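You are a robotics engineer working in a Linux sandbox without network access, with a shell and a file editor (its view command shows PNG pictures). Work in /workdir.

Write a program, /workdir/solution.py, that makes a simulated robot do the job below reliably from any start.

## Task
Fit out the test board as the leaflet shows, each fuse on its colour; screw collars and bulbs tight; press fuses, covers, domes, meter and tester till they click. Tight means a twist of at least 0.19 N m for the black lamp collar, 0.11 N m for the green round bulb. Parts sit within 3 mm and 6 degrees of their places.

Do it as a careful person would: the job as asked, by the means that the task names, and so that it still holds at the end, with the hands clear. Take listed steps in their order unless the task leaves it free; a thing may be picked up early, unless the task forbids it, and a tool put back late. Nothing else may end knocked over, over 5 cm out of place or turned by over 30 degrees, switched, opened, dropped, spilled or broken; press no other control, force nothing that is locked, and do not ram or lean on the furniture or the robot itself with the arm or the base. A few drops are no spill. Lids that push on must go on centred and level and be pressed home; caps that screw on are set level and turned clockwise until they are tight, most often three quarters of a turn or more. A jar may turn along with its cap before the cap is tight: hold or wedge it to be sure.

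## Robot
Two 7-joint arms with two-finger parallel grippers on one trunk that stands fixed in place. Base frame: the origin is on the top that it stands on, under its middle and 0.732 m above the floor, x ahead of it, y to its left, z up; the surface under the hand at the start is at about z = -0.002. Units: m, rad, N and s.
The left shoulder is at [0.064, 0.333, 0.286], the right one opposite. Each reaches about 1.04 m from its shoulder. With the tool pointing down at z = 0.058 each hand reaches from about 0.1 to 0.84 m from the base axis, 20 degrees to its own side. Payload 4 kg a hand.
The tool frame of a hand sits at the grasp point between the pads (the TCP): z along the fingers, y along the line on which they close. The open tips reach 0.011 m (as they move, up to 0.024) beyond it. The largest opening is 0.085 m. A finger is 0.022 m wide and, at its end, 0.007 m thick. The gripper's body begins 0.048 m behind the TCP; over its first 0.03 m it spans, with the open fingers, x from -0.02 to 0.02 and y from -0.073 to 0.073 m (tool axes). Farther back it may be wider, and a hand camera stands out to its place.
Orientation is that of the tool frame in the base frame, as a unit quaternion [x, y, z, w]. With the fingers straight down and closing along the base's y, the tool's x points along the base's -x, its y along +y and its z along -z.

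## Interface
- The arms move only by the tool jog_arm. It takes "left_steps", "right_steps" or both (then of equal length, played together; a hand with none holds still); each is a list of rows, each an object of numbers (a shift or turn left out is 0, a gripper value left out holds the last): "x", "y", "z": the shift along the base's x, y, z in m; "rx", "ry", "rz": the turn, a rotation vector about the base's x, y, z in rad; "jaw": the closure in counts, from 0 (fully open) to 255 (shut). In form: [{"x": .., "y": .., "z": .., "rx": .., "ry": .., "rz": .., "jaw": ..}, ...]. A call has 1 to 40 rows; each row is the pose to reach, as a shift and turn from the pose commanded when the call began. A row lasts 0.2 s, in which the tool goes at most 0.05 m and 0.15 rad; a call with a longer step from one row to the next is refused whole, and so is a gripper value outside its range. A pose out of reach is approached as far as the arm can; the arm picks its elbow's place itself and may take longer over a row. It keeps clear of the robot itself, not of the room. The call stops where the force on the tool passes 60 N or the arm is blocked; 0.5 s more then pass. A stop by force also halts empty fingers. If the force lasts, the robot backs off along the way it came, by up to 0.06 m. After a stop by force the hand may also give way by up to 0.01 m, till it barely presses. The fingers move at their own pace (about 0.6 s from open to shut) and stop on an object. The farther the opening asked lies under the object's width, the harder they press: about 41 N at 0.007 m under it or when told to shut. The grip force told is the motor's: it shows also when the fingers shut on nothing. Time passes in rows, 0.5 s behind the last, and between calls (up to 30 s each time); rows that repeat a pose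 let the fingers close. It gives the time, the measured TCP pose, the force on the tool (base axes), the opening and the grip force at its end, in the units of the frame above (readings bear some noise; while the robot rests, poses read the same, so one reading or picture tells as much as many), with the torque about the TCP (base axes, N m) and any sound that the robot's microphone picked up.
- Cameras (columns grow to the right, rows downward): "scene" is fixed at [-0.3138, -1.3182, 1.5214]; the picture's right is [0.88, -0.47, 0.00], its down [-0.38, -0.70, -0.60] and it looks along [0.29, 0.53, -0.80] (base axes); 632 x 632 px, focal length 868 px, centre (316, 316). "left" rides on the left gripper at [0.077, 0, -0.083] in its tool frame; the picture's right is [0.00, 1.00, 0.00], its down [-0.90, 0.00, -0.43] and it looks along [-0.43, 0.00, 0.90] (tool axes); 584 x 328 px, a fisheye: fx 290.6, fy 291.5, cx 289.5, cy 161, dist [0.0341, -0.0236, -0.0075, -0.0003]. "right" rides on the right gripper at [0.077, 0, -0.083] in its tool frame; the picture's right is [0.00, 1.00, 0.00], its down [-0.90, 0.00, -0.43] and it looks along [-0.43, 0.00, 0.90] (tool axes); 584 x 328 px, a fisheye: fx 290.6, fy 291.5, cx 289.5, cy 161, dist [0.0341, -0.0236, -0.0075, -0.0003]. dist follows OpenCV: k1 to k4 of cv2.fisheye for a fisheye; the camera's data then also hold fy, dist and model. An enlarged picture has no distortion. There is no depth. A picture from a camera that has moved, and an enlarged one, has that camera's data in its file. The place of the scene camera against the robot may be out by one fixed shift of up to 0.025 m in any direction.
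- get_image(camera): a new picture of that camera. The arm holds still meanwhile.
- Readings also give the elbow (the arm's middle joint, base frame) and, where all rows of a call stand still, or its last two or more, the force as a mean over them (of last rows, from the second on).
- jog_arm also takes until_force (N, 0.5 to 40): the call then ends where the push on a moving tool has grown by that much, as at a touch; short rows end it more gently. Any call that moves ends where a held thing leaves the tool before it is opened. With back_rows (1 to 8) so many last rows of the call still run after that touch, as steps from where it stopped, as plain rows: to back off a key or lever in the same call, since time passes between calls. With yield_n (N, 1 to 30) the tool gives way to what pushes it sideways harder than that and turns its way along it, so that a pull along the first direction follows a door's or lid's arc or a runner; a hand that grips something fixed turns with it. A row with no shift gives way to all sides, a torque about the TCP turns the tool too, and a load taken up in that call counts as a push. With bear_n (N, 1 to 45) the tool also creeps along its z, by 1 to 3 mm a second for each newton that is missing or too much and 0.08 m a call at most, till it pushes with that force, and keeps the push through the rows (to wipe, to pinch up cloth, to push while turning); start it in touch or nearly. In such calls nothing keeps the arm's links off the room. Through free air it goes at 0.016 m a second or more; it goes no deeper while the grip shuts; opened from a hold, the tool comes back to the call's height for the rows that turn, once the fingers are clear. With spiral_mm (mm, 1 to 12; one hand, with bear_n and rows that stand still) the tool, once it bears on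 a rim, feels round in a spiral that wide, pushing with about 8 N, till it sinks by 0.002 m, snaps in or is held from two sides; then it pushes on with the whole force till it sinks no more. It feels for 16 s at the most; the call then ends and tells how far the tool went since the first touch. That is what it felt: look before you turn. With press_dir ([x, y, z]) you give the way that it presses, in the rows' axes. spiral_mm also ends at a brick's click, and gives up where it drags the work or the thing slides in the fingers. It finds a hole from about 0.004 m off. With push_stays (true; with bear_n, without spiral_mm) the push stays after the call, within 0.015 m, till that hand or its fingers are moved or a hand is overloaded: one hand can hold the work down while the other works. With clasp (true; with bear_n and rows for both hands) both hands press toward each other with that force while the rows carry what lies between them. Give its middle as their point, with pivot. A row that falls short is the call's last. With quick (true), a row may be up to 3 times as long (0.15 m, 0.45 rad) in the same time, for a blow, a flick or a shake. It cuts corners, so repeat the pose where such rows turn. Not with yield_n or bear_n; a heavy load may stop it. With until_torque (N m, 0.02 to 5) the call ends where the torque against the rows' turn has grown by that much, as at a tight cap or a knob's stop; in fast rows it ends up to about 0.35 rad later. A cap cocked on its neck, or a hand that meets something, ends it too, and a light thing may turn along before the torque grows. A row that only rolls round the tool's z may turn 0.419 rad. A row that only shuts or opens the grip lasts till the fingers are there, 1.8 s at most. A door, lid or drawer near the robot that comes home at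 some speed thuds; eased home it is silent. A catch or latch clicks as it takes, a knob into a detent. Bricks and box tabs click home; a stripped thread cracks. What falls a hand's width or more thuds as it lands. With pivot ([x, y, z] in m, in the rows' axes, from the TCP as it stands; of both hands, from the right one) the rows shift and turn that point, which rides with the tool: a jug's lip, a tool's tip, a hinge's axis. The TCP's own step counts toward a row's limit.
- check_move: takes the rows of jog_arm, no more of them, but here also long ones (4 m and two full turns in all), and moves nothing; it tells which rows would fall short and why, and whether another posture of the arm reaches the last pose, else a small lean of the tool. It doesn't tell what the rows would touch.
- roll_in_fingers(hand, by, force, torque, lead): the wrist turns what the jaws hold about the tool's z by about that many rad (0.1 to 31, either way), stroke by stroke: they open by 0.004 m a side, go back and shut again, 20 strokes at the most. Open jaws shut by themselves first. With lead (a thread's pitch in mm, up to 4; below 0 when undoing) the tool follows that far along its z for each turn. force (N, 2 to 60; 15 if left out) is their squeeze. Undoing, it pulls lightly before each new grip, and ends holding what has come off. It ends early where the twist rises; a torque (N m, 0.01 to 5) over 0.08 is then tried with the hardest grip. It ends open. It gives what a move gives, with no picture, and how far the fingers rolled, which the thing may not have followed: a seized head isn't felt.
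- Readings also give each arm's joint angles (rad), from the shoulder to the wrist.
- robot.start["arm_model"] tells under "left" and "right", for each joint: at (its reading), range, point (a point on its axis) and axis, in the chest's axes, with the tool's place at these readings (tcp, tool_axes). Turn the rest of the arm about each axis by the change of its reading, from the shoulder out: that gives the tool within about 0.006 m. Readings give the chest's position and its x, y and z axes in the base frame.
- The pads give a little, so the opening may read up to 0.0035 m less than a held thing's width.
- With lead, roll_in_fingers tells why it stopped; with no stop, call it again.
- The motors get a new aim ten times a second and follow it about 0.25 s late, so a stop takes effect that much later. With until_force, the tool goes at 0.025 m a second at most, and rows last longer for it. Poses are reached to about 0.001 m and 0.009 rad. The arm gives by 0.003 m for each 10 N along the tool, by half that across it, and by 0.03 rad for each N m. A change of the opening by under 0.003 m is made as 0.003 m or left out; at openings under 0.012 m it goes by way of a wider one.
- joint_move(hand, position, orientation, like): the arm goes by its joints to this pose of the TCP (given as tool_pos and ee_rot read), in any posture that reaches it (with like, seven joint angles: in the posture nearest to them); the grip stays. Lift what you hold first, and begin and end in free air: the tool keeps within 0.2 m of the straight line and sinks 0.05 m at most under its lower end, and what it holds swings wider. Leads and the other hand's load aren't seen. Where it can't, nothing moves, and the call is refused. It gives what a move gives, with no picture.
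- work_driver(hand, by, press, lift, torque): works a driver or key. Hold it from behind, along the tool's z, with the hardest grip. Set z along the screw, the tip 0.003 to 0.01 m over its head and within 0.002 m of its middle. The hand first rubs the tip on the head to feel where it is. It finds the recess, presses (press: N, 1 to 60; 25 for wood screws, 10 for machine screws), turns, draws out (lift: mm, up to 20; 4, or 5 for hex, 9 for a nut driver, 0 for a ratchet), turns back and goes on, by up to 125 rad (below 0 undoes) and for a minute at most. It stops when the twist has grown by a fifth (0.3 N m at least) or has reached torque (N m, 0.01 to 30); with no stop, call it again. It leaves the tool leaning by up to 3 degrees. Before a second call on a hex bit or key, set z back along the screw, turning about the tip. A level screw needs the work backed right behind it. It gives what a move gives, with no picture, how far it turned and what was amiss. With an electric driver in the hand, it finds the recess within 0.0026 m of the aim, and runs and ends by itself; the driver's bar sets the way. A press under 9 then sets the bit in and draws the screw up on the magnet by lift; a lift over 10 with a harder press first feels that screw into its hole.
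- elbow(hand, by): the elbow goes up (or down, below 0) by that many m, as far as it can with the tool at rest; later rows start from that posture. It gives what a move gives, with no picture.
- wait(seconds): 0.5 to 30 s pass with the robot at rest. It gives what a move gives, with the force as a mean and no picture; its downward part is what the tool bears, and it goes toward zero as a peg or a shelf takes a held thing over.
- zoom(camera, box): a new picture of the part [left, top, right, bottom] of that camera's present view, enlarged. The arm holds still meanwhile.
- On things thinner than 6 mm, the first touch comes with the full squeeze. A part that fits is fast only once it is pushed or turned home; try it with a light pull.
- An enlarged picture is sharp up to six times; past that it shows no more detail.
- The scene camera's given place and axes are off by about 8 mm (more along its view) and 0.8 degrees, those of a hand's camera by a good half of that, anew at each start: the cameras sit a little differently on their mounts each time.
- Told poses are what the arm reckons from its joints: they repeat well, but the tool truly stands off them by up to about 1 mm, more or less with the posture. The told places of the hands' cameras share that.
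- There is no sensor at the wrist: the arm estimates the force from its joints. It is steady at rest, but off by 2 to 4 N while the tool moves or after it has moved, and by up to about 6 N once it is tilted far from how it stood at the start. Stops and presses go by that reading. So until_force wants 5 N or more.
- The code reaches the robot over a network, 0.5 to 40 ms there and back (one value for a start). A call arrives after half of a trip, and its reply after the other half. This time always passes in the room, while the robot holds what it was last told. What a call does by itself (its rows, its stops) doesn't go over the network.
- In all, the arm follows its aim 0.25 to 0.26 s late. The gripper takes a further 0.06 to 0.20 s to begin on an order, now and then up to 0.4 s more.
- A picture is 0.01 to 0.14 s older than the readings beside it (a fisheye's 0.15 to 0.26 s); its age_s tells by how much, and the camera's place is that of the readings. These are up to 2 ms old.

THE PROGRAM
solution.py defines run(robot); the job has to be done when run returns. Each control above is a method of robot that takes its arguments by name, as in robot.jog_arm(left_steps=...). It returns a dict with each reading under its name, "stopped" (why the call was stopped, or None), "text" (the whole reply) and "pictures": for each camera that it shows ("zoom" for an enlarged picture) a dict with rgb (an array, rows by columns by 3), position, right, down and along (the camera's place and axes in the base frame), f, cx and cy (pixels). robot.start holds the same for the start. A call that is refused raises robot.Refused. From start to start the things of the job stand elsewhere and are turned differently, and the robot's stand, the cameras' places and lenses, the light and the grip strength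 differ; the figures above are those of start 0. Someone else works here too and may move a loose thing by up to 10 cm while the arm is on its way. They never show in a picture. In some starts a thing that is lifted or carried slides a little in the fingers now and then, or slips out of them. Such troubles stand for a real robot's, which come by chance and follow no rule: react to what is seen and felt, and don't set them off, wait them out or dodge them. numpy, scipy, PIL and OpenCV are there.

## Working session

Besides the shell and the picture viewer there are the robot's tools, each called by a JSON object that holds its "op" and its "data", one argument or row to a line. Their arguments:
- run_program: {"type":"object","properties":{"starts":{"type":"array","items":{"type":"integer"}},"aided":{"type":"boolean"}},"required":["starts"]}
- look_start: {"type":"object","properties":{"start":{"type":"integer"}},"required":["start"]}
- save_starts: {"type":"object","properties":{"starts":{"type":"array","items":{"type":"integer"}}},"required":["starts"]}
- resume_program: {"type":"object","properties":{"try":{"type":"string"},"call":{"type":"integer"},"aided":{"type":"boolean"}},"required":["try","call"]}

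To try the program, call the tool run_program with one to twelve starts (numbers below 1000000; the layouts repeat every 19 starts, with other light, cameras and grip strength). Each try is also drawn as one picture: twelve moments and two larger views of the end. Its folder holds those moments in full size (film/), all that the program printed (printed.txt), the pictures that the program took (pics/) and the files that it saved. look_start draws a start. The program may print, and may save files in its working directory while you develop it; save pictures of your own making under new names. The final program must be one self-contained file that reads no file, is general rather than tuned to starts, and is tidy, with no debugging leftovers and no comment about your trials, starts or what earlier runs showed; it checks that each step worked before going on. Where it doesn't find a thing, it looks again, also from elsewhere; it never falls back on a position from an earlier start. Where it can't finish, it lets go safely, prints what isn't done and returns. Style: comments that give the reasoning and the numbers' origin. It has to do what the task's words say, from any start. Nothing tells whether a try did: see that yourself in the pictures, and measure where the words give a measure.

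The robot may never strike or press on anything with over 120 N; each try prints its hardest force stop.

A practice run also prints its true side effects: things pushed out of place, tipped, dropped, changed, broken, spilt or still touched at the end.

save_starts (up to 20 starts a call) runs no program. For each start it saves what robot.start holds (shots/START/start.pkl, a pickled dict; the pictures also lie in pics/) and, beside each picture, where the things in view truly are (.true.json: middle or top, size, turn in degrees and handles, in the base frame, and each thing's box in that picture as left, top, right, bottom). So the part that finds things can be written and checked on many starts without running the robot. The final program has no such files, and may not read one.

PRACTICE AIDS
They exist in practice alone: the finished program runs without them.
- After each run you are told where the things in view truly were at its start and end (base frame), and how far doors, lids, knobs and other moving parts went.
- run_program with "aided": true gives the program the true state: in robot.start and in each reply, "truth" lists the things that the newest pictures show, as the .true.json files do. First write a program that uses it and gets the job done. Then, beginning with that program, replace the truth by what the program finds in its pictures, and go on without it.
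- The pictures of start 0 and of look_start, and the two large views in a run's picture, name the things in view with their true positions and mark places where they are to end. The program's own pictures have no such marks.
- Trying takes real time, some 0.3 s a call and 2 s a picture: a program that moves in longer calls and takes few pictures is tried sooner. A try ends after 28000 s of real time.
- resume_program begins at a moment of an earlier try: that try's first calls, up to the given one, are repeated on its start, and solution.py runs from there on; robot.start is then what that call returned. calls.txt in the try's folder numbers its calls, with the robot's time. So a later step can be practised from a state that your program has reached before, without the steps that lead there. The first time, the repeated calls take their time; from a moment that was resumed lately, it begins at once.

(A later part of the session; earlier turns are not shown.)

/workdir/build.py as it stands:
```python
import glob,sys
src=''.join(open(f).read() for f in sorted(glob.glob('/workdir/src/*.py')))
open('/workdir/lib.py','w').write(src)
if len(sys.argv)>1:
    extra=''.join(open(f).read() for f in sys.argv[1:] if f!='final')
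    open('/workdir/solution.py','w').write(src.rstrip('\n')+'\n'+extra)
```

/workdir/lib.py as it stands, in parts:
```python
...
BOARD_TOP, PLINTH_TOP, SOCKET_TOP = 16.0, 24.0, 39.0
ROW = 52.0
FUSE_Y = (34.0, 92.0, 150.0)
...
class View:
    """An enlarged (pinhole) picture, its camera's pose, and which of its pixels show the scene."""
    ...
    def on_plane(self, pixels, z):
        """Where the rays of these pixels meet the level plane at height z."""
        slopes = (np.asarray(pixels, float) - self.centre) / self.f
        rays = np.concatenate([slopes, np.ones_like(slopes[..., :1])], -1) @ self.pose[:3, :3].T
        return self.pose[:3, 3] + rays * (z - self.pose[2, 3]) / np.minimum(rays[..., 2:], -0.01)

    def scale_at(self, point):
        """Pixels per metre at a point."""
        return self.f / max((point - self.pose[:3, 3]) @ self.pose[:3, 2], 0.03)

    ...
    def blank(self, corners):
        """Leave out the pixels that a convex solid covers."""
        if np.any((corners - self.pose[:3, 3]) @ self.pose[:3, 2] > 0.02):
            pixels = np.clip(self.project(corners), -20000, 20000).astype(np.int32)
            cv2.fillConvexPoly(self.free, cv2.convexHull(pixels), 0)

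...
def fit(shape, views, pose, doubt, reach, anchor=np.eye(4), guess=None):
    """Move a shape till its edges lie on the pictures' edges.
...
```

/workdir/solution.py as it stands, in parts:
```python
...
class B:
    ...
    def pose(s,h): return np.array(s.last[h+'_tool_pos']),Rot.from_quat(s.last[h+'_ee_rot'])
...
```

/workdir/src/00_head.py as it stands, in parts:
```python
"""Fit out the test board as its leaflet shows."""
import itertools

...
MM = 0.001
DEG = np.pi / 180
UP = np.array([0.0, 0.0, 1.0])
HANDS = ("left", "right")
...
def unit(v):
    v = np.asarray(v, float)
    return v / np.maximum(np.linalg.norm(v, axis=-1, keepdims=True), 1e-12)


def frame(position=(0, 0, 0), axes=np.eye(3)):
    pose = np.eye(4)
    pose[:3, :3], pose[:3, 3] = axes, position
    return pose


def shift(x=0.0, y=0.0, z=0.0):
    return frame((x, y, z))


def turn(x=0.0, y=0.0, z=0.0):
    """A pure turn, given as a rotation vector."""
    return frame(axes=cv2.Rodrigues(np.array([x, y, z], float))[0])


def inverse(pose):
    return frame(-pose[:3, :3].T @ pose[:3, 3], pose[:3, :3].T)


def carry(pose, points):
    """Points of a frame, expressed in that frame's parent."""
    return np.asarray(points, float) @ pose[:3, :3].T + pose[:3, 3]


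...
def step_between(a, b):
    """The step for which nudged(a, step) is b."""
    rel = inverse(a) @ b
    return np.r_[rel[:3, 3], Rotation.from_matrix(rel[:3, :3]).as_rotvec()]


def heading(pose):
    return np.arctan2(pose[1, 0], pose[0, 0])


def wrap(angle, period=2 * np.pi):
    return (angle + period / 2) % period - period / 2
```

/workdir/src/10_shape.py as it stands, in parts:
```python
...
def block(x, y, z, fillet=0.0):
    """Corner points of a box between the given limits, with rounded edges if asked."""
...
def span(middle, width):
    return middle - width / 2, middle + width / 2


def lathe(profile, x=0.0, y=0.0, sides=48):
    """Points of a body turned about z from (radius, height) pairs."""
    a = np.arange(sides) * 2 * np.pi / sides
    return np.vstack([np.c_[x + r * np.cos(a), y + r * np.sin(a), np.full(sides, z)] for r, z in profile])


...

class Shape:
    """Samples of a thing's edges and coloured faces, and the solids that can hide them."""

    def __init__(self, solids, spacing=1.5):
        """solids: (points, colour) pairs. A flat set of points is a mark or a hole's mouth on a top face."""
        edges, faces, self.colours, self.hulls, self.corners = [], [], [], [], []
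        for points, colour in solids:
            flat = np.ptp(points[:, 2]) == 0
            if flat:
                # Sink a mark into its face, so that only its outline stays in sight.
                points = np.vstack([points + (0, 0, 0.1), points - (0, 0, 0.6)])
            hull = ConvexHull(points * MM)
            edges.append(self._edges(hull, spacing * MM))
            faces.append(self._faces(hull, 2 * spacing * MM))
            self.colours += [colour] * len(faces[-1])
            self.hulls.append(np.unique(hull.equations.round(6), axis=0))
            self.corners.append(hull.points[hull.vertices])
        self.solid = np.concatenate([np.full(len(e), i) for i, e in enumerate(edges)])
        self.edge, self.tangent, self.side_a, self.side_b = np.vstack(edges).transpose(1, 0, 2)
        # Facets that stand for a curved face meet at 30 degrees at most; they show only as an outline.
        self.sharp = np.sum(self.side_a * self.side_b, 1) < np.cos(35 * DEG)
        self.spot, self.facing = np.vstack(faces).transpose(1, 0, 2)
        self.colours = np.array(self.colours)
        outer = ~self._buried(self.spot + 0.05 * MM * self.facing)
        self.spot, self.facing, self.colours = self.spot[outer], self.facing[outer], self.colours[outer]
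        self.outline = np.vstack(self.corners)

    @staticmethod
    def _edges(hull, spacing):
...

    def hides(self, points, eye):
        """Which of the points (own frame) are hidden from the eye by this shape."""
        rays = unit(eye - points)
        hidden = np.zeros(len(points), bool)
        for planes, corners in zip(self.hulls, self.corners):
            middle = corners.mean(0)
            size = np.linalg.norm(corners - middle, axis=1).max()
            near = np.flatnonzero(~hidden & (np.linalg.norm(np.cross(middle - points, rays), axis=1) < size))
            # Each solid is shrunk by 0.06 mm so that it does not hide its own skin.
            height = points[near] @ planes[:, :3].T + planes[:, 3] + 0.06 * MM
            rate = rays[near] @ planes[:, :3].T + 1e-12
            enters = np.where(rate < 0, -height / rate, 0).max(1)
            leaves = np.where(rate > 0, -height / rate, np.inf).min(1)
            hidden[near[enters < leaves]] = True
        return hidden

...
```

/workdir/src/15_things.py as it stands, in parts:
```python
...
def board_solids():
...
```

```bash
cd /workdir; python3 - <<'E'
s=open('src/10_shape.py').read()
s=s.replace('''class Shape:
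''','''# Directions in which a solid is boxed in to estimate distances from it.
BOUNDS = np.vstack([unit(lathe([(1, 0)], sides=16)), unit(lathe([(1, 1), (1, -1)], sides=8)), UP, -UP])


class Shape:
''').replace('''        self.outline = np.vstack(self.corners)
''','''        self.outline = np.vstack(self.corners)
        self.extents = np.array([(c @ BOUNDS.T).max(0) for c in self.corners])
''').replace('''    def hides(''','''    def distance(self, points, limit):
        """How near the points (own frame) come, up to limit. It errs toward too near."""
        low, high = self.outline.min(0) - limit, self.outline.max(0) + limit
        near = points[np.all((points > low) & (points < high), 1)] @ BOUNDS.T
        return min(limit, (near[:, None] - self.extents).max(2).min()) if len(near) else limit

    def hides(''')
s=s.replace("        low, high = self.outline.min(0) - limit, self.outline.max(0) + limit\n        near = points[np.all((points > low) & (points < high), 1)]","        near = points[np.all((points > self.low - limit) & (points < self.high + limit), 1)]").replace("        self.extents =","        self.low, self.high = self.outline.min(0), self.outline.max(0)\n        self.extents =")
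open('src/10_shape.py','w').write(s)
E
cat > src/30_body.py <<'E'

# ----------------------------------------------------------------------------
# The robot's body: its arms' kinematics and the room that it takes up
# ----------------------------------------------------------------------------

# From robot.start["arm_model"] turned back to zero: ball shoulder, hinged elbow, ball wrist.
SHOULDER = {"left": np.array([0.06, 0.33, 0.286]), "right": np.array([0.06, -0.33, 0.286])}
UPPER_ARM, FOREARM, WRIST_TO_TCP = 0.4208, 0.3144, 0.3095
JOINT_SIGN = {"left": np.array([-1, 1, 1, 1, 1, 1, 1]), "right": np.array([1, 1, -1, 1, -1, 1, -1])}
JOINT_LIMIT = np.array([3.054, 2.199, 3.054, 2.530, 3.054, 2.042, 3.054])
WRIST_RANGE = (0.252, 0.726)  # the elbow's range gives 0.243 to 0.735; the rest is left for corrections

# The hand camera's data and the largest opening, from the robot's description.
CAMERA = frame((0.077, 0, -0.083), np.array([(0, 1, 0), (-0.9024, 0, -0.4308), (-0.4308, 0, 0.9024)]).T)
CAMERA_LEAN = np.arcsin(0.4308)
FULLY_OPEN = 0.085


def pointing(yaw, lean=0.0):
    """A tool orientation: fingers down, then leant about their closing line (camera side up), then turned."""
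    return turn(z=yaw) @ turn(y=np.pi + lean)


def zyz_angles(axes):
    """Both sets of z-y-z angles for a stack of rotation matrices."""
    a = np.arctan2(axes[:, 1, 2], axes[:, 0, 2])
    b = np.arccos(np.clip(axes[:, 2, 2], -1, 1))
    c = np.arctan2(axes[:, 2, 1], -axes[:, 2, 0])
    return np.c_[a, b, c], wrap(np.c_[a + np.pi, -b, c + np.pi])


def posture(hand, pose, near=None):
    """Joint angles for a tool pose and how awkward they are; (None, inf) if it is out of reach.

    A high elbow is preferred, as it stays clear of everything, and so are joints far from their ends.
    """
    wrist = pose[:3, 3] - WRIST_TO_TCP * pose[:3, 2] - SHOULDER[hand]
    length = np.linalg.norm(wrist)
    if not WRIST_RANGE[0] < length < WRIST_RANGE[1]:
        return None, np.inf
    line = wrist / length
    above = unit(UP - line * line[2])
    along = (UPPER_ARM ** 2 - FOREARM ** 2 + length ** 2) / (2 * length)
    swivel = np.arange(-60, 61, 6)[:, None] * DEG
    elbow = along * line + np.sqrt(UPPER_ARM ** 2 - along ** 2) * (
        np.cos(swivel) * above + np.sin(swivel) * np.cross(line, above))
    upper, fore = elbow / UPPER_ARM, (wrist - elbow) / FOREARM
    hinge = unit(np.cross(upper, fore))
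    shoulder = zyz_angles(np.stack([np.cross(hinge, upper), hinge, upper], 2))[0]
    wrists = zyz_angles(np.stack([np.cross(hinge, fore), hinge, fore], 1) @ (pose[:3, :3] * (-1, -1, 1)))
    bend = np.arccos(np.sum(upper * fore, 1))
    joints = np.vstack([np.c_[shoulder, bend, w] for w in wrists]) * JOINT_SIGN[hand]
    room = np.delete(JOINT_LIMIT - np.abs(joints), 3, 1)
    cost = np.tile(np.abs(swivel[:, 0]), 2) + 3 * np.maximum(0.6 - room, 0).sum(1)
    cost[room.min(1) < 0.1] = np.inf
    best = np.argmin(cost if near is None else cost + 0.15 * np.abs(joints - near).sum(1))
    return (joints[best], cost[best]) if np.isfinite(cost[best]) else (None, np.inf)


def arm_frames(hand, joints):
    """Poses of the elbow, the wrist and the tool."""
    q = joints * JOINT_SIGN[hand]
    elbow = frame(SHOULDER[hand]) @ turn(z=q[0]) @ turn(y=q[1]) @ shift(z=UPPER_ARM)
    wrist = elbow @ turn(z=q[2]) @ turn(y=q[3]) @ shift(z=FOREARM)
    return elbow, wrist, wrist @ turn(z=q[4]) @ turn(y=q[5]) @ shift(z=WRIST_TO_TCP) @ turn(z=q[6] + np.pi)


def tip_reach(opening):
    """How far the finger tips stand beyond the TCP: they swing on 57 mm links from 10.5 mm when open."""
    return (np.sqrt(57.15 ** 2 - (opening / MM / 2 - 5) ** 2) - 32.5) * MM


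def hand_solids(opening):
    """The hand's outline in the tool frame (mm), measured in side views of it."""
    y, tip = opening / MM / 2, tip_reach(opening) / MM
    solids = [block((-20, 20), (-44, 44), (-100, -48)),                         # palm
              lathe([(38, -98), (38, -262), (50, -290), (50, -350)], sides=16),  # body and wrist
              block((-53, -30), (-22, 22), (-121, -82)),                        # box on its back
              np.vstack([block((70, 94), (-13, 13), (-114, -80)), block((94, 105), (-13, 13), (-114, -100))]),
              block((36, 75), (-6, 6), (-127, -102)),                           # the camera and its stalk
              np.vstack([block((30, 83), (-48, 48), (-163, -140)), lathe([(38, -195)], sides=8)])]  # wrist housing
    pad = [(x, y + t, tip - z) for t in (0, 6.6) for w, z in ((11, 37.5), (11, 3), (8, 0)) for x in (-w, w)]
    back = [(x, y + t, tip - z) for x in (-8, 8) for t, z in ((6, 1), (9, 1), (14, 9), (14, 38), (6, 38))]
    links = [(x, a, z) for x in (-19.5, 19.5) for a, z in (
        (y + 1, tip - 38), (y + 15, tip - 38), (y + 33, tip - 45), (y + 33, tip - 55), (72, -80), (68, -95), (9, -80))]
    return solids + [np.array(part) * (1, side, 1) for part in (pad, back, links) for side in (-1, 1)]


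@functools.cache
def hand_shape(opening_mm):
    return Shape([(s, "any") for s in hand_solids(opening_mm * MM)], 7)


@functools.cache
def hand_points(opening_mm):
    """Points all over the hand; closer together on the fingers, which pass things by a millimetre or two."""
    whole = hand_shape(opening_mm)
    fingers = Shape([(s, "any") for s in hand_solids(opening_mm * MM)[6:10]], 4)
    return np.vstack([whole.outline, whole.edge[whole.sharp], whole.spot, fingers.edge])


def stand_shape():
    """What stands on the bench for good: the arms' feet and the camera mast between them (base frame)."""
    solids = [lathe([(52, -10), (52, 60), (40, 105)], sides=16), block((-112, 82), (-32, 32), (100, 128)),
              np.vstack([lathe([(19, 120)], sides=8), lathe([(19, 760)], -157, sides=8)]),
              block((-190, -70), (-60, 60), (720, 900))]
    for x, y, _ in np.array(list(SHOULDER.values())) / MM:
        solids += [block(span(x, 108), span(y, 108), (-10, 8)), lathe([(48, 0), (48, 170)], x, y, 16),
                   lathe([(48, 170), (64, 230), (64, 340)], x, y, 16)]
    return Shape([(s, "any") for s in solids], 10)

E
sed -i 's/^import itertools/import functools\nimport itertools/' src/00_head.py
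cat > exp/survey1.py <<'E'
import pickle,time
BOARD=Shape(board_solids(),3)
def blobs(view,mask,z):
    n,_,st,c=cv2.connectedComponentsWithStats((mask&(view.free>0)).astype(np.uint8))
    P=view.on_plane(c[1:],z) if n>1 else []
    return [p for p,a in zip(P,st[1:,4]) if 200<a/(view.scale_at(p)*MM)**2<1100]
def find_board(view):
    r,g,b=np.moveaxis(view.log,2,0); best=(0,None)
    for p in blobs(view,(r-g>.55)&(g-b<.3),.02):
        for q in blobs(view,(b-r>.3),.02):
            for i,j in itertools.permutations(FUSE_Y,2):
                if abs(np.linalg.norm(p-q)/abs(i-j)/MM-1)<.1:
                    d=(p-q)*np.sign(i-j); P=frame((p+q)/2)@turn(z=np.arctan2(d[1],d[0])-np.pi/2)@shift(ROW*MM,-(i+j)/2*MM,-PLINTH_TOP*MM)
                    P,s=fit(BOARD,[view],P,[.01]*3+[.015,.015,.03],.006)
                    if s>best[0]: best=(s,P)
    return best
def run(robot):
    log=open('log.txt','w'); shots=[]; last=[robot.start]
    def cam(h,X,d,lean0=CAMERA_LEAN,dy=0):
        best=(np.inf,)
        for lean in lean0+np.array([0,10,20,30,-10,-20,-30,-45])*DEG:
            v=X-SHOULDER[h]; T=pointing(np.arctan2(v[1],v[0])+np.pi+dy*DEG,lean); T[:3,3]=X-carry(T@CAMERA,(0,0,d))
            q,c=posture(h,T); c+=abs(lean-lean0)*3
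            if c<best[0]: best=(c,T,q)
        if len(best)==1: print('noik',h,X,file=log); return False
        _,T,q=best
        try: last[0]=robot.joint_move(hand=h,position=T[:3,3].tolist(),orientation=Rotation.from_matrix(T[:3,:3]).as_quat().tolist(),like=q.tolist())
        except robot.Refused as e: print('refused',e,file=log); return False
        return True
    def shot(h,box,tag):
        p=dict(robot.zoom(camera=h,box=box)['pictures']['zoom']); L=last[0]
        p.update(tag=tag,hand=h,tp=L[h+'_tool_pos'],tq=L[h+'_ee_rot'],q=L[h+'_joint angles'],qs={k:L[k+'_joint angles'] for k in HANDS}); shots.append(p)
        v=View(p)
        for c in hand_shape(85).corners[6:]+hand_shape(85).corners[:1]: v.blank(carry(v.pose@inverse(CAMERA),c))
        return v
    res=[]
    cam('left',np.array([.38,.25,0]),.55); cam('right',np.array([.38,-.42,0]),.55)
    for h in HANDS: res.append(find_board(shot(h,[70,140,510,150],'first')))
    s,P=max(res,key=lambda r:r[0]); print([round(r[0],2) for r in res],P[:3,3].round(3),round(heading(P)/DEG,1),file=log)
    for y in (-.4,.36):
        X=carry(P,(0,y,0)); h='left' if X[1]>0 else 'right'
        if cam(h,X,.55): shot(h,[130,140,450,150],'survey')
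    for h in HANDS:
        o='left' if h=='right' else 'right'; cam(o,SHOULDER[o]*(1,2.5,0)+(.2,0,0),.55)
        if np.linalg.norm(P[:2,3]-SHOULDER[h][:2])>1: continue
        for d,lean,dy in ((.55,25,0),(.36,0,100),(.36,0,-100)):
            if cam(h,P[:3,3],d,lean*DEG,dy): shot(h,[130,140,450,150],'board')
    pickle.dump(shots,open('shots.pkl','wb'))
E
python3 build.py exp/survey1.py; cat > /tmp/t.py <<'E'
import sys; sys.path.insert(0,'/workdir')
from dev import *
from solution import find_board
S=pickle.load(open('runs/004_start4/shots.pkl','rb'))
for i in (1,5): print(find_board(View(S[i])))
T=shift(.4,-.1,.1)@pointing(2.5,.3)
for h in HANDS:
    q,c=posture(h,T); print(q,c,step_between(T,arm_frames(h,q)[2]))
print(len(hand_points(50))); stand_shape()
E
python3 /tmp/t.py
```

```text
(0.871233344078064, array([[ 0.97, -0.24, -0.01,  0.34],
       [ 0.24,  0.97,  0.  , -0.15],
       [ 0.01, -0.  ,  1.  ,  0.  ],
       [ 0.  ,  0.  ,  0.  ,  1.  ]]))
(0.8012241721153259, array([[ 0.97, -0.24, -0.01,  0.34],
       [ 0.24,  0.97, -0.01, -0.15],
       [ 0.01,  0.  ,  1.  ,  0.  ],
       [ 0.  ,  0.  ,  0.  ,  1.  ]]))
[ 0.95  0.63 -0.    1.77  0.2   0.47 -0.48] 0.0 [-0. -0.  0.  0. -0. -0.]
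[ 0.82  0.52 -0.    2.01  0.51  0.65 -1.87] 0.0 [-0.  0. -0. -0. -0. -0.]
1971
```

{"op": "run_program", "data": {
  "starts": [95,96,97,98,99,100,101,102,103,104,105,106]
}}

```text
start 95: the program crashed; ended at 16 s after 4 calls; force stops 0; side effects: none; picture: runs/007_start95/film.png
truly, at the start (base frame, m): porcelain tumbler switch middle [0.432, 0.023, 0.016], turned -7.0 degrees; porcelain lamp holder middle [0.081, -0.424, 0.011], turned -74.0 degrees; porcelain tumbler switch middle [0.257, -0.05, 0.016], turned 76.0 degrees; porcelain lamp holder middle [0.141, -0.833, 0.011], turned 19.0 degrees; red cartridge fuse middle [0.033, -0.132, 0.007], turned 97.0 degrees; yellow cartridge fuse middle [0.175, -0.092, 0.007], turned 133.0 degrees; blue cartridge fuse middle [0.024, -0.086, 0.007], turned 94.0 degrees; porcelain fuse cover middle [0.426, -0.315, 0.012], turned -91.0 degrees; porcelain fuse cover middle [0.528, -0.155, 0.012], turned 41.0 degrees; porcelain fuse cover middle [0.099, 0.087, 0.012], turned 114.0 degrees; brown switch dome middle [0.279, 0.039, 0.009], turned 41.0 degrees; brown switch dome middle [0.341, -0.748, 0.009], turned 118.0 degrees; square volt meter middle [0.589, -0.045, 0.012], turned -169.0 degrees; orange socket tester middle [0.264, -0.844, 0.018], turned -110.0 degrees; black lamp collar middle [0.152, -0.67, 0.011], turned 49.0 degrees; black lamp collar middle [0.496, -0.751, 0.011], turned -15.0 degrees
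truly, at the end (base frame, m): porcelain tumbler switch middle [0.432, 0.023, 0.016], turned -7.0 degrees; porcelain lamp holder middle [0.081, -0.424, 0.011], turned -74.0 degrees; porcelain tumbler switch middle [0.257, -0.05, 0.016], turned 76.0 degrees; porcelain lamp holder middle [0.141, -0.833, 0.011], turned 19.0 degrees; red cartridge fuse middle [0.033, -0.132, 0.007], turned 97.0 degrees; yellow cartridge fuse middle [0.175, -0.092, 0.007], turned 133.0 degrees; blue cartridge fuse middle [0.024, -0.086, 0.007], turned 94.0 degrees; porcelain fuse cover middle [0.426, -0.315, 0.012], turned -91.0 degrees; porcelain fuse cover middle [0.528, -0.155, 0.012], turned 41.0 degrees; porcelain fuse cover middle [0.099, 0.087, 0.012], turned 114.0 degrees; brown switch dome middle [0.279, 0.039, 0.009], turned 41.0 degrees; brown switch dome middle [0.341, -0.748, 0.009], turned 118.0 degrees; square volt meter middle [0.589, -0.045, 0.012], turned -169.0 degrees; orange socket tester middle [0.264, -0.844, 0.018], turned -110.0 degrees; black lamp collar middle [0.152, -0.67, 0.011], turned 49.0 degrees; black lamp collar middle [0.496, -0.751, 0.011], turned -15.0 degrees
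Traceback (most recent call last):
  File "solution.py", line 563, in run
    s,P=max(res,key=lambda r:r[0]); print([round(r[0],2) for r in res],P[:3,3].round(3),round(heading(P)/DEG,1),file=log)
                                                                       ~^^^^^^
TypeError: 'NoneType' object is not subscriptable

start 96: the program ran to its end; ended at 81 s after 22 calls; force stops 0; side effects: none; picture: runs/007_start96/film.png
truly, at the start (base frame, m): porcelain tumbler switch middle [0.635, 0.357, 0.019], turned 134.0 degrees; porcelain lamp holder middle [0.459, -0.32, 0.014], turned 91.0 degrees; porcelain tumbler switch middle [0.689, 0.169, 0.019], turned 13.0 degrees; porcelain lamp holder middle [0.404, -0.428, 0.014], turned -80.0 degrees; red cartridge fuse middle [0.443, 0.555, 0.01], turned 97.0 degrees; yellow cartridge fuse middle [0.349, 0.388, 0.01], turned -134.0 degrees; blue cartridge fuse middle [0.185, 0.173, 0.01], turned 158.0 degrees; porcelain fuse cover middle [0.452, 0.345, 0.015], turned -103.0 degrees; porcelain fuse cover middle [0.369, 0.48, 0.015], turned -125.0 degrees; porcelain fuse cover middle [0.677, 0.502, 0.015], turned -118.0 degrees; brown switch dome middle [0.514, 0.452, 0.012], turned 110.0 degrees; brown switch dome middle [0.248, -0.399, 0.012], turned -97.0 degrees; square volt meter middle [0.592, 0.27, 0.015], turned 88.0 degrees; orange socket tester middle [0.062, -0.212, 0.021], turned -118.0 degrees; black lamp collar middle [0.314, -0.313, 0.014], turned -140.0 degrees; black lamp collar middle [0.519, 0.005, 0.014], turned -86.0 degrees
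truly, at the end (base frame, m): porcelain tumbler switch middle [0.635, 0.357, 0.019], turned 134.0 degrees; porcelain lamp holder middle [0.459, -0.32, 0.014], turned 91.0 degrees; porcelain tumbler switch middle [0.689, 0.169, 0.019], turned 13.0 degrees; porcelain lamp holder middle [0.404, -0.428, 0.014], turned -80.0 degrees; red cartridge fuse middle [0.443, 0.555, 0.01], turned 97.0 degrees; yellow cartridge fuse middle [0.349, 0.388, 0.01], turned -134.0 degrees; blue cartridge fuse middle [0.185, 0.173, 0.01], turned 158.0 degrees; porcelain fuse cover middle [0.452, 0.345, 0.015], turned -103.0 degrees; porcelain fuse cover middle [0.369, 0.48, 0.015], turned -125.0 degrees; porcelain fuse cover middle [0.677, 0.502, 0.015], turned -118.0 degrees; brown switch dome middle [0.514, 0.452, 0.012], turned 110.0 degrees; brown switch dome middle [0.248, -0.399, 0.012], turned -97.0 degrees; square volt meter middle [0.592, 0.27, 0.015], turned 88.0 degrees; orange socket tester middle [0.062, -0.212, 0.021], turned -118.0 degrees; black lamp collar middle [0.314, -0.313, 0.014], turned -140.0 degrees; black lamp collar middle [0.519, 0.005, 0.014], turned -86.0 degrees

start 97: the program ran to its end; ended at 79 s after 22 calls; force stops 0; side effects: none; picture: runs/007_start97/film.png
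truly, at the start (base frame, m): porcelain tumbler switch middle [0.457, 0.16, 0.018], turned -180.0 degrees; porcelain lamp holder middle [0.298, -0.479, 0.013], turned -163.0 degrees; porcelain tumbler switch middle [0.477, 0.252, 0.018], turned -152.0 degrees; porcelain lamp holder middle [0.416, -0.581, 0.013], turned -142.0 degrees; red cartridge fuse middle [0.121, 0.217, 0.009], turned -129.0 degrees; yellow cartridge fuse middle [0.12, 0.092, 0.009], turned 165.0 degrees; blue cartridge fuse middle [0.534, 0.147, 0.009], turned -167.0 degrees; porcelain fuse cover middle [0.503, 0.006, 0.013], turned -126.0 degrees; porcelain fuse cover middle [0.317, 0.44, 0.013], turned -103.0 degrees; porcelain fuse cover middle [0.332, 0.31, 0.013], turned 156.0 degrees; brown switch dome middle [0.585, 0.239, 0.01], turned 30.0 degrees; brown switch dome middle [0.506, -0.323, 0.01], turned 123.0 degrees; square volt meter middle [0.33, 0.174, 0.014], turned 27.0 degrees; orange socket tester middle [0.468, -0.201, 0.019], turned -51.0 degrees; black lamp collar middle [0.088, -0.215, 0.012], turned -142.0 degrees; black lamp collar middle [0.104, -0.435, 0.012], turned -126.0 degrees
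truly, at the end (base frame, m): porcelain tumbler switch middle [0.457, 0.16, 0.018], turned -180.0 degrees; porcelain lamp holder middle [0.298, -0.479, 0.013], turned -163.0 degrees; porcelain tumbler switch middle [0.477, 0.252, 0.018], turned -152.0 degrees; porcelain lamp holder middle [0.416, -0.581, 0.013], turned -142.0 degrees; red cartridge fuse middle [0.121, 0.217, 0.009], turned -129.0 degrees; yellow cartridge fuse middle [0.12, 0.092, 0.009], turned 165.0 degrees; blue cartridge fuse middle [0.534, 0.147, 0.009], turned -167.0 degrees; porcelain fuse cover middle [0.503, 0.006, 0.013], turned -126.0 degrees; porcelain fuse cover middle [0.317, 0.44, 0.013], turned -103.0 degrees; porcelain fuse cover middle [0.332, 0.31, 0.013], turned 156.0 degrees; brown switch dome middle [0.585, 0.239, 0.01], turned 30.0 degrees; brown switch dome middle [0.506, -0.323, 0.01], turned 123.0 degrees; square volt meter middle [0.33, 0.174, 0.014], turned 27.0 degrees; orange socket tester middle [0.468, -0.201, 0.019], turned -51.0 degrees; black lamp collar middle [0.088, -0.215, 0.012], turned -142.0 degrees; black lamp collar middle [0.104, -0.435, 0.012], turned -126.0 degrees

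start 98: the program crashed; ended at 16 s after 4 calls; force stops 0; side effects: none; picture: runs/007_start98/film.png
truly, at the start (base frame, m): porcelain tumbler switch middle [0.425, -0.586, 0.013], turned 35.0 degrees; porcelain lamp holder middle [0.387, -1.059, 0.008], turned -171.0 degrees; porcelain tumbler switch middle [0.506, -0.303, 0.013], turned -124.0 degrees; porcelain lamp holder middle [0.228, -1.0, 0.008], turned -100.0 degrees; red cartridge fuse middle [0.166, -0.228, 0.004], turned 64.0 degrees; yellow cartridge fuse middle [0.439, -0.226, 0.004], turned -74.0 degrees; blue cartridge fuse middle [0.234, -0.179, 0.004], turned 84.0 degrees; porcelain fuse cover middle [0.305, -0.311, 0.009], turned 97.0 degrees; porcelain fuse cover middle [0.423, -0.124, 0.009], turned -143.0 degrees; porcelain fuse cover middle [0.052, -0.198, 0.009], turned -14.0 degrees; brown switch dome middle [0.452, -0.492, 0.006], turned -15.0 degrees; brown switch dome middle [0.183, -1.14, 0.006], turned -38.0 degrees; square volt meter middle [0.547, -0.475, 0.009], turned -73.0 degrees; orange socket tester middle [0.32, -0.986, 0.015], turned 141.0 degrees; black lamp collar middle [-0.028, -1.034, 0.008], turned -77.0 degrees; black lamp collar middle [0.083, -0.915, 0.008], turned 156.0 degrees
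truly, at the end (base frame, m): porcelain tumbler switch middle [0.425, -0.586, 0.013], turned 35.0 degrees; porcelain lamp holder middle [0.387, -1.059, 0.008], turned -171.0 degrees; porcelain tumbler switch middle [0.506, -0.303, 0.013], turned -124.0 degrees; porcelain lamp holder middle [0.228, -1.0, 0.008], turned -100.0 degrees; red cartridge fuse middle [0.166, -0.228, 0.004], turned 64.0 degrees; yellow cartridge fuse middle [0.439, -0.226, 0.004], turned -74.0 degrees; blue cartridge fuse middle [0.234, -0.179, 0.004], turned 84.0 degrees; porcelain fuse cover middle [0.305, -0.311, 0.009], turned 97.0 degrees; porcelain fuse cover middle [0.423, -0.124, 0.009], turned -143.0 degrees; porcelain fuse cover middle [0.052, -0.198, 0.009], turned -14.0 degrees; brown switch dome middle [0.452, -0.492, 0.006], turned -15.0 degrees; brown switch dome middle [0.183, -1.14, 0.006], turned -38.0 degrees; square volt meter middle [0.547, -0.475, 0.009], turned -73.0 degrees; orange socket tester middle [0.32, -0.986, 0.015], turned 141.0 degrees; black lamp collar middle [-0.028, -1.034, 0.008], turned -77.0 degrees; black lamp collar middle [0.083, -0.915, 0.008], turned 156.0 degrees
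Traceback (most recent call last):
  File "solution.py", line 563, in run
    s,P=max(res,key=lambda r:r[0]); print([round(r[0],2) for r in res],P[:3,3].round(3),round(heading(P)/DEG,1),file=log)
                                                                       ~^^^^^^
TypeError: 'NoneType' object is not subscriptable

start 99: the program ran to its end; ended at 80 s after 22 calls; force stops 0; side effects: none; picture: runs/007_start99/film.png
truly, at the start (base frame, m): porcelain tumbler switch middle [0.544, 0.317, 0.011], turned -158.0 degrees; porcelain lamp holder middle [0.542, -0.497, 0.006], turned 91.0 degrees; porcelain tumbler switch middle [0.471, 0.079, 0.011], turned -83.0 degrees; porcelain lamp holder middle [0.44, -0.49, 0.006], turned -54.0 degrees; red cartridge fuse middle [0.39, 0.36, 0.002], turned 146.0 degrees; yellow cartridge fuse middle [0.465, 0.148, 0.002], turned 107.0 degrees; blue cartridge fuse middle [0.208, 0.212, 0.002], turned -14.0 degrees; porcelain fuse cover middle [0.235, 0.107, 0.007], turned -136.0 degrees; porcelain fuse cover middle [0.307, 0.198, 0.007], turned 73.0 degrees; porcelain fuse cover middle [0.015, 0.153, 0.007], turned 132.0 degrees; brown switch dome middle [0.455, 0.236, 0.004], turned -97.0 degrees; brown switch dome middle [0.43, -0.633, 0.004], turned -149.0 degrees; square volt meter middle [0.537, -0.286, 0.007], turned 147.0 degrees; orange socket tester middle [0.16, -0.405, 0.013], turned -61.0 degrees; black lamp collar middle [0.485, -0.182, 0.006], turned -39.0 degrees; black lamp collar middle [0.528, -0.644, 0.006], turned -61.0 degrees
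truly, at the end (base frame, m): porcelain tumbler switch middle [0.544, 0.317, 0.011], turned -158.0 degrees; porcelain lamp holder middle [0.542, -0.497, 0.006], turned 91.0 degrees; porcelain tumbler switch middle [0.471, 0.079, 0.011], turned -83.0 degrees; porcelain lamp holder middle [0.44, -0.49, 0.006], turned -54.0 degrees; red cartridge fuse middle [0.39, 0.36, 0.002], turned 146.0 degrees; yellow cartridge fuse middle [0.465, 0.148, 0.002], turned 107.0 degrees; blue cartridge fuse middle [0.208, 0.212, 0.002], turned -14.0 degrees; porcelain fuse cover middle [0.235, 0.107, 0.007], turned -136.0 degrees; porcelain fuse cover middle [0.307, 0.198, 0.007], turned 73.0 degrees; porcelain fuse cover middle [0.015, 0.153, 0.007], turned 132.0 degrees; brown switch dome middle [0.455, 0.236, 0.004], turned -97.0 degrees; brown switch dome middle [0.43, -0.633, 0.004], turned -149.0 degrees; square volt meter middle [0.537, -0.286, 0.007], turned 147.0 degrees; orange socket tester middle [0.16, -0.405, 0.013], turned -61.0 degrees; black lamp collar middle [0.485, -0.182, 0.006], turned -39.0 degrees; black lamp collar middle [0.528, -0.644, 0.006], turned -61.0 degrees

start 100: the program ran to its end; ended at 85 s after 22 calls; force stops 0; side effects: none; picture: runs/007_start100/film.png
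truly, at the start (base frame, m): porcelain tumbler switch middle [0.551, 0.163, 0.013], turned 2.0 degrees; porcelain lamp holder middle [0.244, -0.341, 0.008], turned -27.0 degrees; porcelain tumbler switch middle [0.535, 0.294, 0.013], turned 52.0 degrees; porcelain lamp holder middle [0.264, -0.465, 0.008], turned 94.0 degrees; red cartridge fuse middle [0.454, 0.389, 0.004], turned 56.0 degrees; yellow cartridge fuse middle [0.292, 0.47, 0.004], turned -175.0 degrees; blue cartridge fuse middle [0.186, 0.195, 0.004], turned 143.0 degrees; porcelain fuse cover middle [0.351, 0.407, 0.009], turned -30.0 degrees; porcelain fuse cover middle [0.176, 0.337, 0.009], turned -31.0 degrees; porcelain fuse cover middle [0.63, 0.39, 0.009], turned 100.0 degrees; brown switch dome middle [0.574, 0.49, 0.006], turned 53.0 degrees; brown switch dome middle [0.363, -0.301, 0.006], turned 149.0 degrees; square volt meter middle [0.508, 0.093, 0.009], turned 87.0 degrees; orange socket tester middle [0.183, -0.039, 0.015], turned -92.0 degrees; black lamp collar middle [0.525, -0.404, 0.008], turned -151.0 degrees; black lamp collar middle [0.132, -0.139, 0.008], turned -107.0 degrees
truly, at the end (base frame, m): porcelain tumbler switch middle [0.551, 0.163, 0.013], turned 2.0 degrees; porcelain lamp holder middle [0.244, -0.341, 0.008], turned -27.0 degrees; porcelain tumbler switch middle [0.535, 0.294, 0.013], turned 52.0 degrees; porcelain lamp holder middle [0.264, -0.465, 0.008], turned 94.0 degrees; red cartridge fuse middle [0.454, 0.389, 0.004], turned 56.0 degrees; yellow cartridge fuse middle [0.292, 0.47, 0.004], turned -175.0 degrees; blue cartridge fuse middle [0.186, 0.195, 0.004], turned 143.0 degrees; porcelain fuse cover middle [0.351, 0.407, 0.009], turned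 -30.0 degrees; porcelain fuse cover middle [0.176, 0.337, 0.009], turned -31.0 degrees; porcelain fuse cover middle [0.63, 0.39, 0.009], turned 100.0 degrees; brown switch dome middle [0.574, 0.49, 0.006], turned 53.0 degrees; brown switch dome middle [0.363, -0.301, 0.006], turned 149.0 degrees; square volt meter middle [0.508, 0.093, 0.009], turned 87.0 degrees; orange socket tester middle [0.183, -0.039, 0.015], turned -92.0 degrees; black lamp collar middle [0.525, -0.404, 0.008], turned -151.0 degrees; black lamp collar middle [0.132, -0.139, 0.008], turned -107.0 degrees

start 101: the program ran to its end; ended at 82 s after 22 calls; force stops 0; side effects: none; picture: runs/007_start101/film.png
truly, at the start (base frame, m): porcelain tumbler switch middle [0.187, -0.142, 0.014], turned 68.0 degrees; porcelain lamp holder middle [0.606, -0.533, 0.009], turned 11.0 degrees; porcelain tumbler switch middle [0.248, 0.017, 0.014], turned -60.0 degrees; porcelain lamp holder middle [0.562, -0.634, 0.009], turned 120.0 degrees; red cartridge fuse middle [0.062, -0.08, 0.005], turned 109.0 degrees; yellow cartridge fuse middle [0.408, 0.217, 0.005], turned 4.0 degrees; blue cartridge fuse middle [0.463, 0.033, 0.005], turned 103.0 degrees; porcelain fuse cover middle [0.636, 0.11, 0.009], turned 79.0 degrees; porcelain fuse cover middle [0.284, 0.127, 0.009], turned 168.0 degrees; porcelain fuse cover middle [0.237, 0.259, 0.009], turned -74.0 degrees; brown switch dome middle [0.515, 0.229, 0.006], turned -88.0 degrees; brown switch dome middle [0.166, -0.496, 0.006], turned 153.0 degrees; square volt meter middle [0.513, 0.119, 0.01], turned 123.0 degrees; orange socket tester middle [0.257, -0.651, 0.015], turned 102.0 degrees; black lamp collar middle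 [0.388, -0.666, 0.008], turned 104.0 degrees; black lamp collar middle [0.588, -0.44, 0.008], turned -145.0 degrees
truly, at the end (base frame, m): porcelain tumbler switch middle [0.187, -0.142, 0.014], turned 68.0 degrees; porcelain lamp holder middle [0.606, -0.533, 0.009], turned 11.0 degrees; porcelain tumbler switch middle [0.248, 0.017, 0.014], turned -60.0 degrees; porcelain lamp holder middle [0.562, -0.634, 0.009], turned 120.0 degrees; red cartridge fuse middle [0.062, -0.08, 0.005], turned 109.0 degrees; yellow cartridge fuse middle [0.408, 0.217, 0.005], turned 4.0 degrees; blue cartridge fuse middle [0.463, 0.033, 0.005], turned 103.0 degrees; porcelain fuse cover middle [0.636, 0.11, 0.009], turned 79.0 degrees; porcelain fuse cover middle [0.284, 0.127, 0.009], turned 168.0 degrees; porcelain fuse cover middle [0.237, 0.259, 0.009], turned -74.0 degrees; brown switch dome middle [0.515, 0.229, 0.006], turned -88.0 degrees; brown switch dome middle [0.166, -0.496, 0.006], turned 153.0 degrees; square volt meter middle [0.513, 0.119, 0.01], turned 123.0 degrees; orange socket tester middle [0.257, -0.651, 0.015], turned 102.0 degrees; black lamp collar middle [0.388, -0.666, 0.008], turned 104.0 degrees; black lamp collar middle [0.588, -0.44, 0.008], turned -145.0 degrees

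start 102: the program ran to its end; ended at 78 s after 22 calls; force stops 0; side effects: none; picture: runs/007_start102/film.png
truly, at the start (base frame, m): porcelain tumbler switch middle [0.467, 0.412, 0.011], turned -59.0 degrees; porcelain lamp holder middle [0.547, -0.603, 0.006], turned -5.0 degrees; porcelain tumbler switch middle [0.558, 0.11, 0.011], turned -127.0 degrees; porcelain lamp holder middle [0.133, -0.225, 0.006], turned -93.0 degrees; red cartridge fuse middle [0.169, 0.253, 0.001], turned -38.0 degrees; yellow cartridge fuse middle [0.34, 0.188, 0.001], turned -74.0 degrees; blue cartridge fuse middle [0.18, 0.181, 0.001], turned 118.0 degrees; porcelain fuse cover middle [0.556, 0.336, 0.006], turned -142.0 degrees; porcelain fuse cover middle [0.551, 0.236, 0.006], turned 31.0 degrees; porcelain fuse cover middle [0.449, 0.204, 0.006], turned 10.0 degrees; brown switch dome middle [0.301, 0.332, 0.003], turned -73.0 degrees; brown switch dome middle [0.616, -0.511, 0.003], turned -106.0 degrees; square volt meter middle [0.4, 0.305, 0.007], turned 157.0 degrees; orange socket tester middle [0.492, -0.466, 0.012], turned -151.0 degrees; black lamp collar middle [0.503, -0.157, 0.005], turned 164.0 degrees; black lamp collar middle [0.42, -0.468, 0.005], turned -85.0 degrees
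truly, at the end (base frame, m): porcelain tumbler switch middle [0.467, 0.412, 0.011], turned -59.0 degrees; porcelain lamp holder middle [0.547, -0.603, 0.006], turned -5.0 degrees; porcelain tumbler switch middle [0.558, 0.11, 0.011], turned -127.0 degrees; porcelain lamp holder middle [0.133, -0.225, 0.006], turned -93.0 degrees; red cartridge fuse middle [0.169, 0.253, 0.001], turned -38.0 degrees; yellow cartridge fuse middle [0.34, 0.188, 0.001], turned -74.0 degrees; blue cartridge fuse middle [0.18, 0.181, 0.001], turned 118.0 degrees; porcelain fuse cover middle [0.556, 0.336, 0.006], turned -142.0 degrees; porcelain fuse cover middle [0.551, 0.236, 0.006], turned 31.0 degrees; porcelain fuse cover middle [0.449, 0.204, 0.006], turned 10.0 degrees; brown switch dome middle [0.301, 0.332, 0.003], turned -73.0 degrees; brown switch dome middle [0.616, -0.511, 0.003], turned -106.0 degrees; square volt meter middle [0.4, 0.305, 0.007], turned 157.0 degrees; orange socket tester middle [0.492, -0.466, 0.012], turned -151.0 degrees; black lamp collar middle [0.503, -0.157, 0.005], turned 164.0 degrees; black lamp collar middle [0.42, -0.468, 0.005], turned -85.0 degrees

start 103: the program crashed; ended at 15 s after 4 calls; force stops 0; side effects: none; picture: runs/007_start103/film.png
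truly, at the start (base frame, m): porcelain tumbler switch middle [0.546, -0.071, 0.014], turned -24.0 degrees; porcelain lamp holder middle [0.21, -0.839, 0.009], turned 110.0 degrees; porcelain tumbler switch middle [0.457, -0.034, 0.014], turned 65.0 degrees; porcelain lamp holder middle [0.429, -0.648, 0.009], turned 72.0 degrees; red cartridge fuse middle [0.441, 0.186, 0.005], turned -44.0 degrees; yellow cartridge fuse middle [0.119, -0.086, 0.005], turned 177.0 degrees; blue cartridge fuse middle [0.162, 0.026, 0.005], turned 161.0 degrees; porcelain fuse cover middle [0.681, -0.056, 0.01], turned 55.0 degrees; porcelain fuse cover middle [0.538, 0.152, 0.01], turned 122.0 degrees; porcelain fuse cover middle [0.341, 0.06, 0.01], turned -38.0 degrees; brown switch dome middle [0.197, 0.119, 0.007], turned 178.0 degrees; brown switch dome middle [0.25, -0.747, 0.007], turned -107.0 degrees; square volt meter middle [0.496, -0.275, 0.01], turned -95.0 degrees; orange socket tester middle [0.272, -0.507, 0.016], turned 175.0 degrees; black lamp collar middle [0.526, -0.722, 0.009], turned 10.0 degrees; black lamp collar middle [0.257, -0.649, 0.009], turned -26.0 degrees
truly, at the end (base frame, m): porcelain tumbler switch middle [0.546, -0.071, 0.014], turned -24.0 degrees; porcelain lamp holder middle [0.21, -0.839, 0.009], turned 110.0 degrees; porcelain tumbler switch middle [0.457, -0.034, 0.014], turned 65.0 degrees; porcelain lamp holder middle [0.429, -0.648, 0.009], turned 72.0 degrees; red cartridge fuse middle [0.441, 0.186, 0.005], turned -44.0 degrees; yellow cartridge fuse middle [0.119, -0.086, 0.005], turned 177.0 degrees; blue cartridge fuse middle [0.162, 0.026, 0.005], turned 161.0 degrees; porcelain fuse cover middle [0.681, -0.056, 0.01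], turned 55.0 degrees; porcelain fuse cover middle [0.538, 0.152, 0.01], turned 122.0 degrees; porcelain fuse cover middle [0.341, 0.06, 0.01], turned -38.0 degrees; brown switch dome middle [0.197, 0.119, 0.007], turned 178.0 degrees; brown switch dome middle [0.25, -0.747, 0.007], turned -107.0 degrees; square volt meter middle [0.496, -0.275, 0.01], turned -95.0 degrees; orange socket tester middle [0.272, -0.507, 0.016], turned 175.0 degrees; black lamp collar middle [0.526, -0.722, 0.009], turned 10.0 degrees; black lamp collar middle [0.257, -0.649, 0.009], turned -26.0 degrees
Traceback (most recent call last):
  File "solution.py", line 563, in run
    s,P=max(res,key=lambda r:r[0]); print([round(r[0],2) for r in res],P[:3,3].round(3),round(heading(P)/DEG,1),file=log)
                                                                       ~^^^^^^
TypeError: 'NoneType' object is not subscriptable

start 104: the program ran to its end; ended at 77 s after 22 calls; force stops 0; side effects: none; picture: runs/007_start104/film.png
truly, at the start (base frame, m): porcelain tumbler switch middle [0.453, 0.247, 0.019], turned -63.0 degrees; porcelain lamp holder middle [0.427, -0.586, 0.014], turned 103.0 degrees; porcelain tumbler switch middle [0.51, 0.406, 0.019], turned 133.0 degrees; porcelain lamp holder middle [0.465, -0.288, 0.014], turned 5.0 degrees; red cartridge fuse middle [0.09, 0.034, 0.01], turned 29.0 degrees; yellow cartridge fuse middle [0.21, 0.209, 0.01], turned -27.0 degrees; blue cartridge fuse middle [0.345, 0.426, 0.01], turned -88.0 degrees; porcelain fuse cover middle [0.508, 0.116, 0.015], turned 140.0 degrees; porcelain fuse cover middle [0.372, 0.29, 0.015], turned -16.0 degrees; porcelain fuse cover middle [0.283, 0.198, 0.015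], turned 138.0 degrees; brown switch dome middle [0.263, 0.325, 0.012], turned 35.0 degrees; brown switch dome middle [0.231, -0.529, 0.012], turned -90.0 degrees; square volt meter middle [0.591, 0.226, 0.015], turned 19.0 degrees; orange socket tester middle [0.062, -0.518, 0.021], turned 138.0 degrees; black lamp collar middle [0.459, -0.145, 0.014], turned -111.0 degrees; black lamp collar middle [0.553, -0.481, 0.014], turned -146.0 degrees
truly, at the end (base frame, m): porcelain tumbler switch middle [0.453, 0.247, 0.019], turned -63.0 degrees; porcelain lamp holder middle [0.427, -0.586, 0.014], turned 103.0 degrees; porcelain tumbler switch middle [0.51, 0.406, 0.019], turned 133.0 degrees; porcelain lamp holder middle [0.465, -0.288, 0.014], turned 5.0 degrees; red cartridge fuse middle [0.09, 0.034, 0.01], turned 29.0 degrees; yellow cartridge fuse middle [0.21, 0.209, 0.01], turned -27.0 degrees; blue cartridge fuse middle [0.345, 0.426, 0.01], turned -88.0 degrees; porcelain fuse cover middle [0.508, 0.116, 0.015], turned 140.0 degrees; porcelain fuse cover middle [0.372, 0.29, 0.015], turned -16.0 degrees; porcelain fuse cover middle [0.283, 0.198, 0.015], turned 138.0 degrees; brown switch dome middle [0.263, 0.325, 0.012], turned 35.0 degrees; brown switch dome middle [0.231, -0.529, 0.012], turned -90.0 degrees; square volt meter middle [0.591, 0.226, 0.015], turned 19.0 degrees; orange socket tester middle [0.062, -0.518, 0.021], turned 138.0 degrees; black lamp collar middle [0.459, -0.145, 0.014], turned -111.0 degrees; black lamp collar middle [0.553, -0.481, 0.014], turned -146.0 degrees

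start 105: the program ran to its end; ended at 71 s after 18 calls; force stops 0; side effects: none; picture: runs/007_start105/film.png
truly, at the start (base frame, m): porcelain tumbler switch middle [0.551, -0.218, 0.013], turned 150.0 degrees; porcelain lamp holder middle [-0.028, -0.687, 0.008], turned 57.0 degrees; porcelain tumbler switch middle [0.041, -0.146, 0.013], turned -142.0 degrees; porcelain lamp holder middle [0.241, -0.946, 0.008], turned 137.0 degrees; red cartridge fuse middle [0.019, -0.22, 0.004], turned -155.0 degrees; yellow cartridge fuse middle [0.056, -0.444, 0.004], turned 22.0 degrees; blue cartridge fuse middle [0.109, -0.074, 0.004], turned -141.0 degrees; porcelain fuse cover middle [0.411, -0.108, 0.009], turned 153.0 degrees; porcelain fuse cover middle [0.548, -0.088, 0.009], turned -36.0 degrees; porcelain fuse cover middle [0.246, -0.106, 0.009], turned 81.0 degrees; brown switch dome middle [0.433, 0.003, 0.006], turned 8.0 degrees; brown switch dome middle [-0.005, -0.561, 0.006], turned -177.0 degrees; square volt meter middle [0.369, -0.203, 0.009], turned 128.0 degrees; orange socket tester middle [0.038, -0.969, 0.015], turned 97.0 degrees; black lamp collar middle [0.306, -0.856, 0.008], turned 179.0 degrees; black lamp collar middle [0.381, -0.543, 0.008], turned 81.0 degrees
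truly, at the end (base frame, m): porcelain tumbler switch middle [0.551, -0.218, 0.013], turned 150.0 degrees; porcelain lamp holder middle [-0.028, -0.687, 0.008], turned 57.0 degrees; porcelain tumbler switch middle [0.041, -0.146, 0.013], turned -142.0 degrees; porcelain lamp holder middle [0.241, -0.946, 0.008], turned 137.0 degrees; red cartridge fuse middle [0.019, -0.22, 0.004], turned -155.0 degrees; yellow cartridge fuse middle [0.056, -0.444, 0.004], turned 22.0 degrees; blue cartridge fuse middle [0.109, -0.074, 0.004], turned -141.0 degrees; porcelain fuse cover middle [0.411, -0.108, 0.009], turned 153.0 degrees; porcelain fuse cover middle [0.548, -0.088, 0.009], turned -36.0 degrees; porcelain fuse cover middle [0.246, -0.106, 0.009], turned 81.0 degrees; brown switch dome middle [0.433, 0.003, 0.006], turned 8.0 degrees; brown switch dome middle [-0.005, -0.561, 0.006], turned -177.0 degrees; square volt meter middle [0.369, -0.203, 0.009], turned 128.0 degrees; orange socket tester middle [0.038, -0.969, 0.015], turned 97.0 degrees; black lamp collar middle [0.306, -0.856, 0.008], turned 179.0 degrees; black lamp collar middle [0.381, -0.543, 0.008], turned 81.0 degrees

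start 106: the program ran to its end; ended at 77 s after 22 calls; force stops 0; side effects: none; picture: runs/007_start106/film.png
truly, at the start (base frame, m): porcelain tumbler switch middle [0.695, 0.259, 0.016], turned 137.0 degrees; porcelain lamp holder middle [0.457, -0.491, 0.011], turned -78.0 degrees; porcelain tumbler switch middle [0.23, 0.135, 0.016], turned 110.0 degrees; porcelain lamp holder middle [0.54, -0.419, 0.011], turned 16.0 degrees; red cartridge fuse middle [0.16, 0.353, 0.006], turned -145.0 degrees; yellow cartridge fuse middle [0.157, -0.127, 0.006], turned -48.0 degrees; blue cartridge fuse middle [0.141, 0.257, 0.006], turned 119.0 degrees; porcelain fuse cover middle [0.502, 0.085, 0.011], turned -170.0 degrees; porcelain fuse cover middle [0.307, 0.107, 0.011], turned -174.0 degrees; porcelain fuse cover middle [0.306, 0.24, 0.011], turned -51.0 degrees; brown switch dome middle [0.49, 0.26, 0.008], turned -68.0 degrees; brown switch dome middle [0.246, -0.524, 0.008], turned 82.0 degrees; square volt meter middle [0.487, -0.072, 0.012], turned 88.0 degrees; orange socket tester middle [0.523, -0.607, 0.017], turned -108.0 degrees; black lamp collar middle [0.134, -0.528, 0.01], turned -107.0 degrees; black lamp collar middle [0.441, -0.608, 0.01], turned -57.0 degrees
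truly, at the end (base frame, m): porcelain tumbler switch middle [0.695, 0.259, 0.016], turned 137.0 degrees; porcelain lamp holder middle [0.457, -0.491, 0.011], turned -78.0 degrees; porcelain tumbler switch middle [0.23, 0.135, 0.016], turned 110.0 degrees; porcelain lamp holder middle [0.54, -0.419, 0.011], turned 16.0 degrees; red cartridge fuse middle [0.16, 0.353, 0.006], turned -145.0 degrees; yellow cartridge fuse middle [0.157, -0.127, 0.006], turned -48.0 degrees; blue cartridge fuse middle [0.141, 0.257, 0.006], turned 119.0 degrees; porcelain fuse cover middle [0.502, 0.085, 0.011], turned -170.0 degrees; porcelain fuse cover middle [0.307, 0.107, 0.011], turned -174.0 degrees; porcelain fuse cover middle [0.306, 0.24, 0.011], turned -51.0 degrees; brown switch dome middle [0.49, 0.26, 0.008], turned -68.0 degrees; brown switch dome middle [0.246, -0.524, 0.008], turned 82.0 degrees; square volt meter middle [0.487, -0.072, 0.012], turned 88.0 degrees; orange socket tester middle [0.523, -0.607, 0.017], turned -108.0 degrees; black lamp collar middle [0.134, -0.528, 0.01], turned -107.0 degrees; black lamp collar middle [0.441, -0.608, 0.01], turned -57.0 degrees
```

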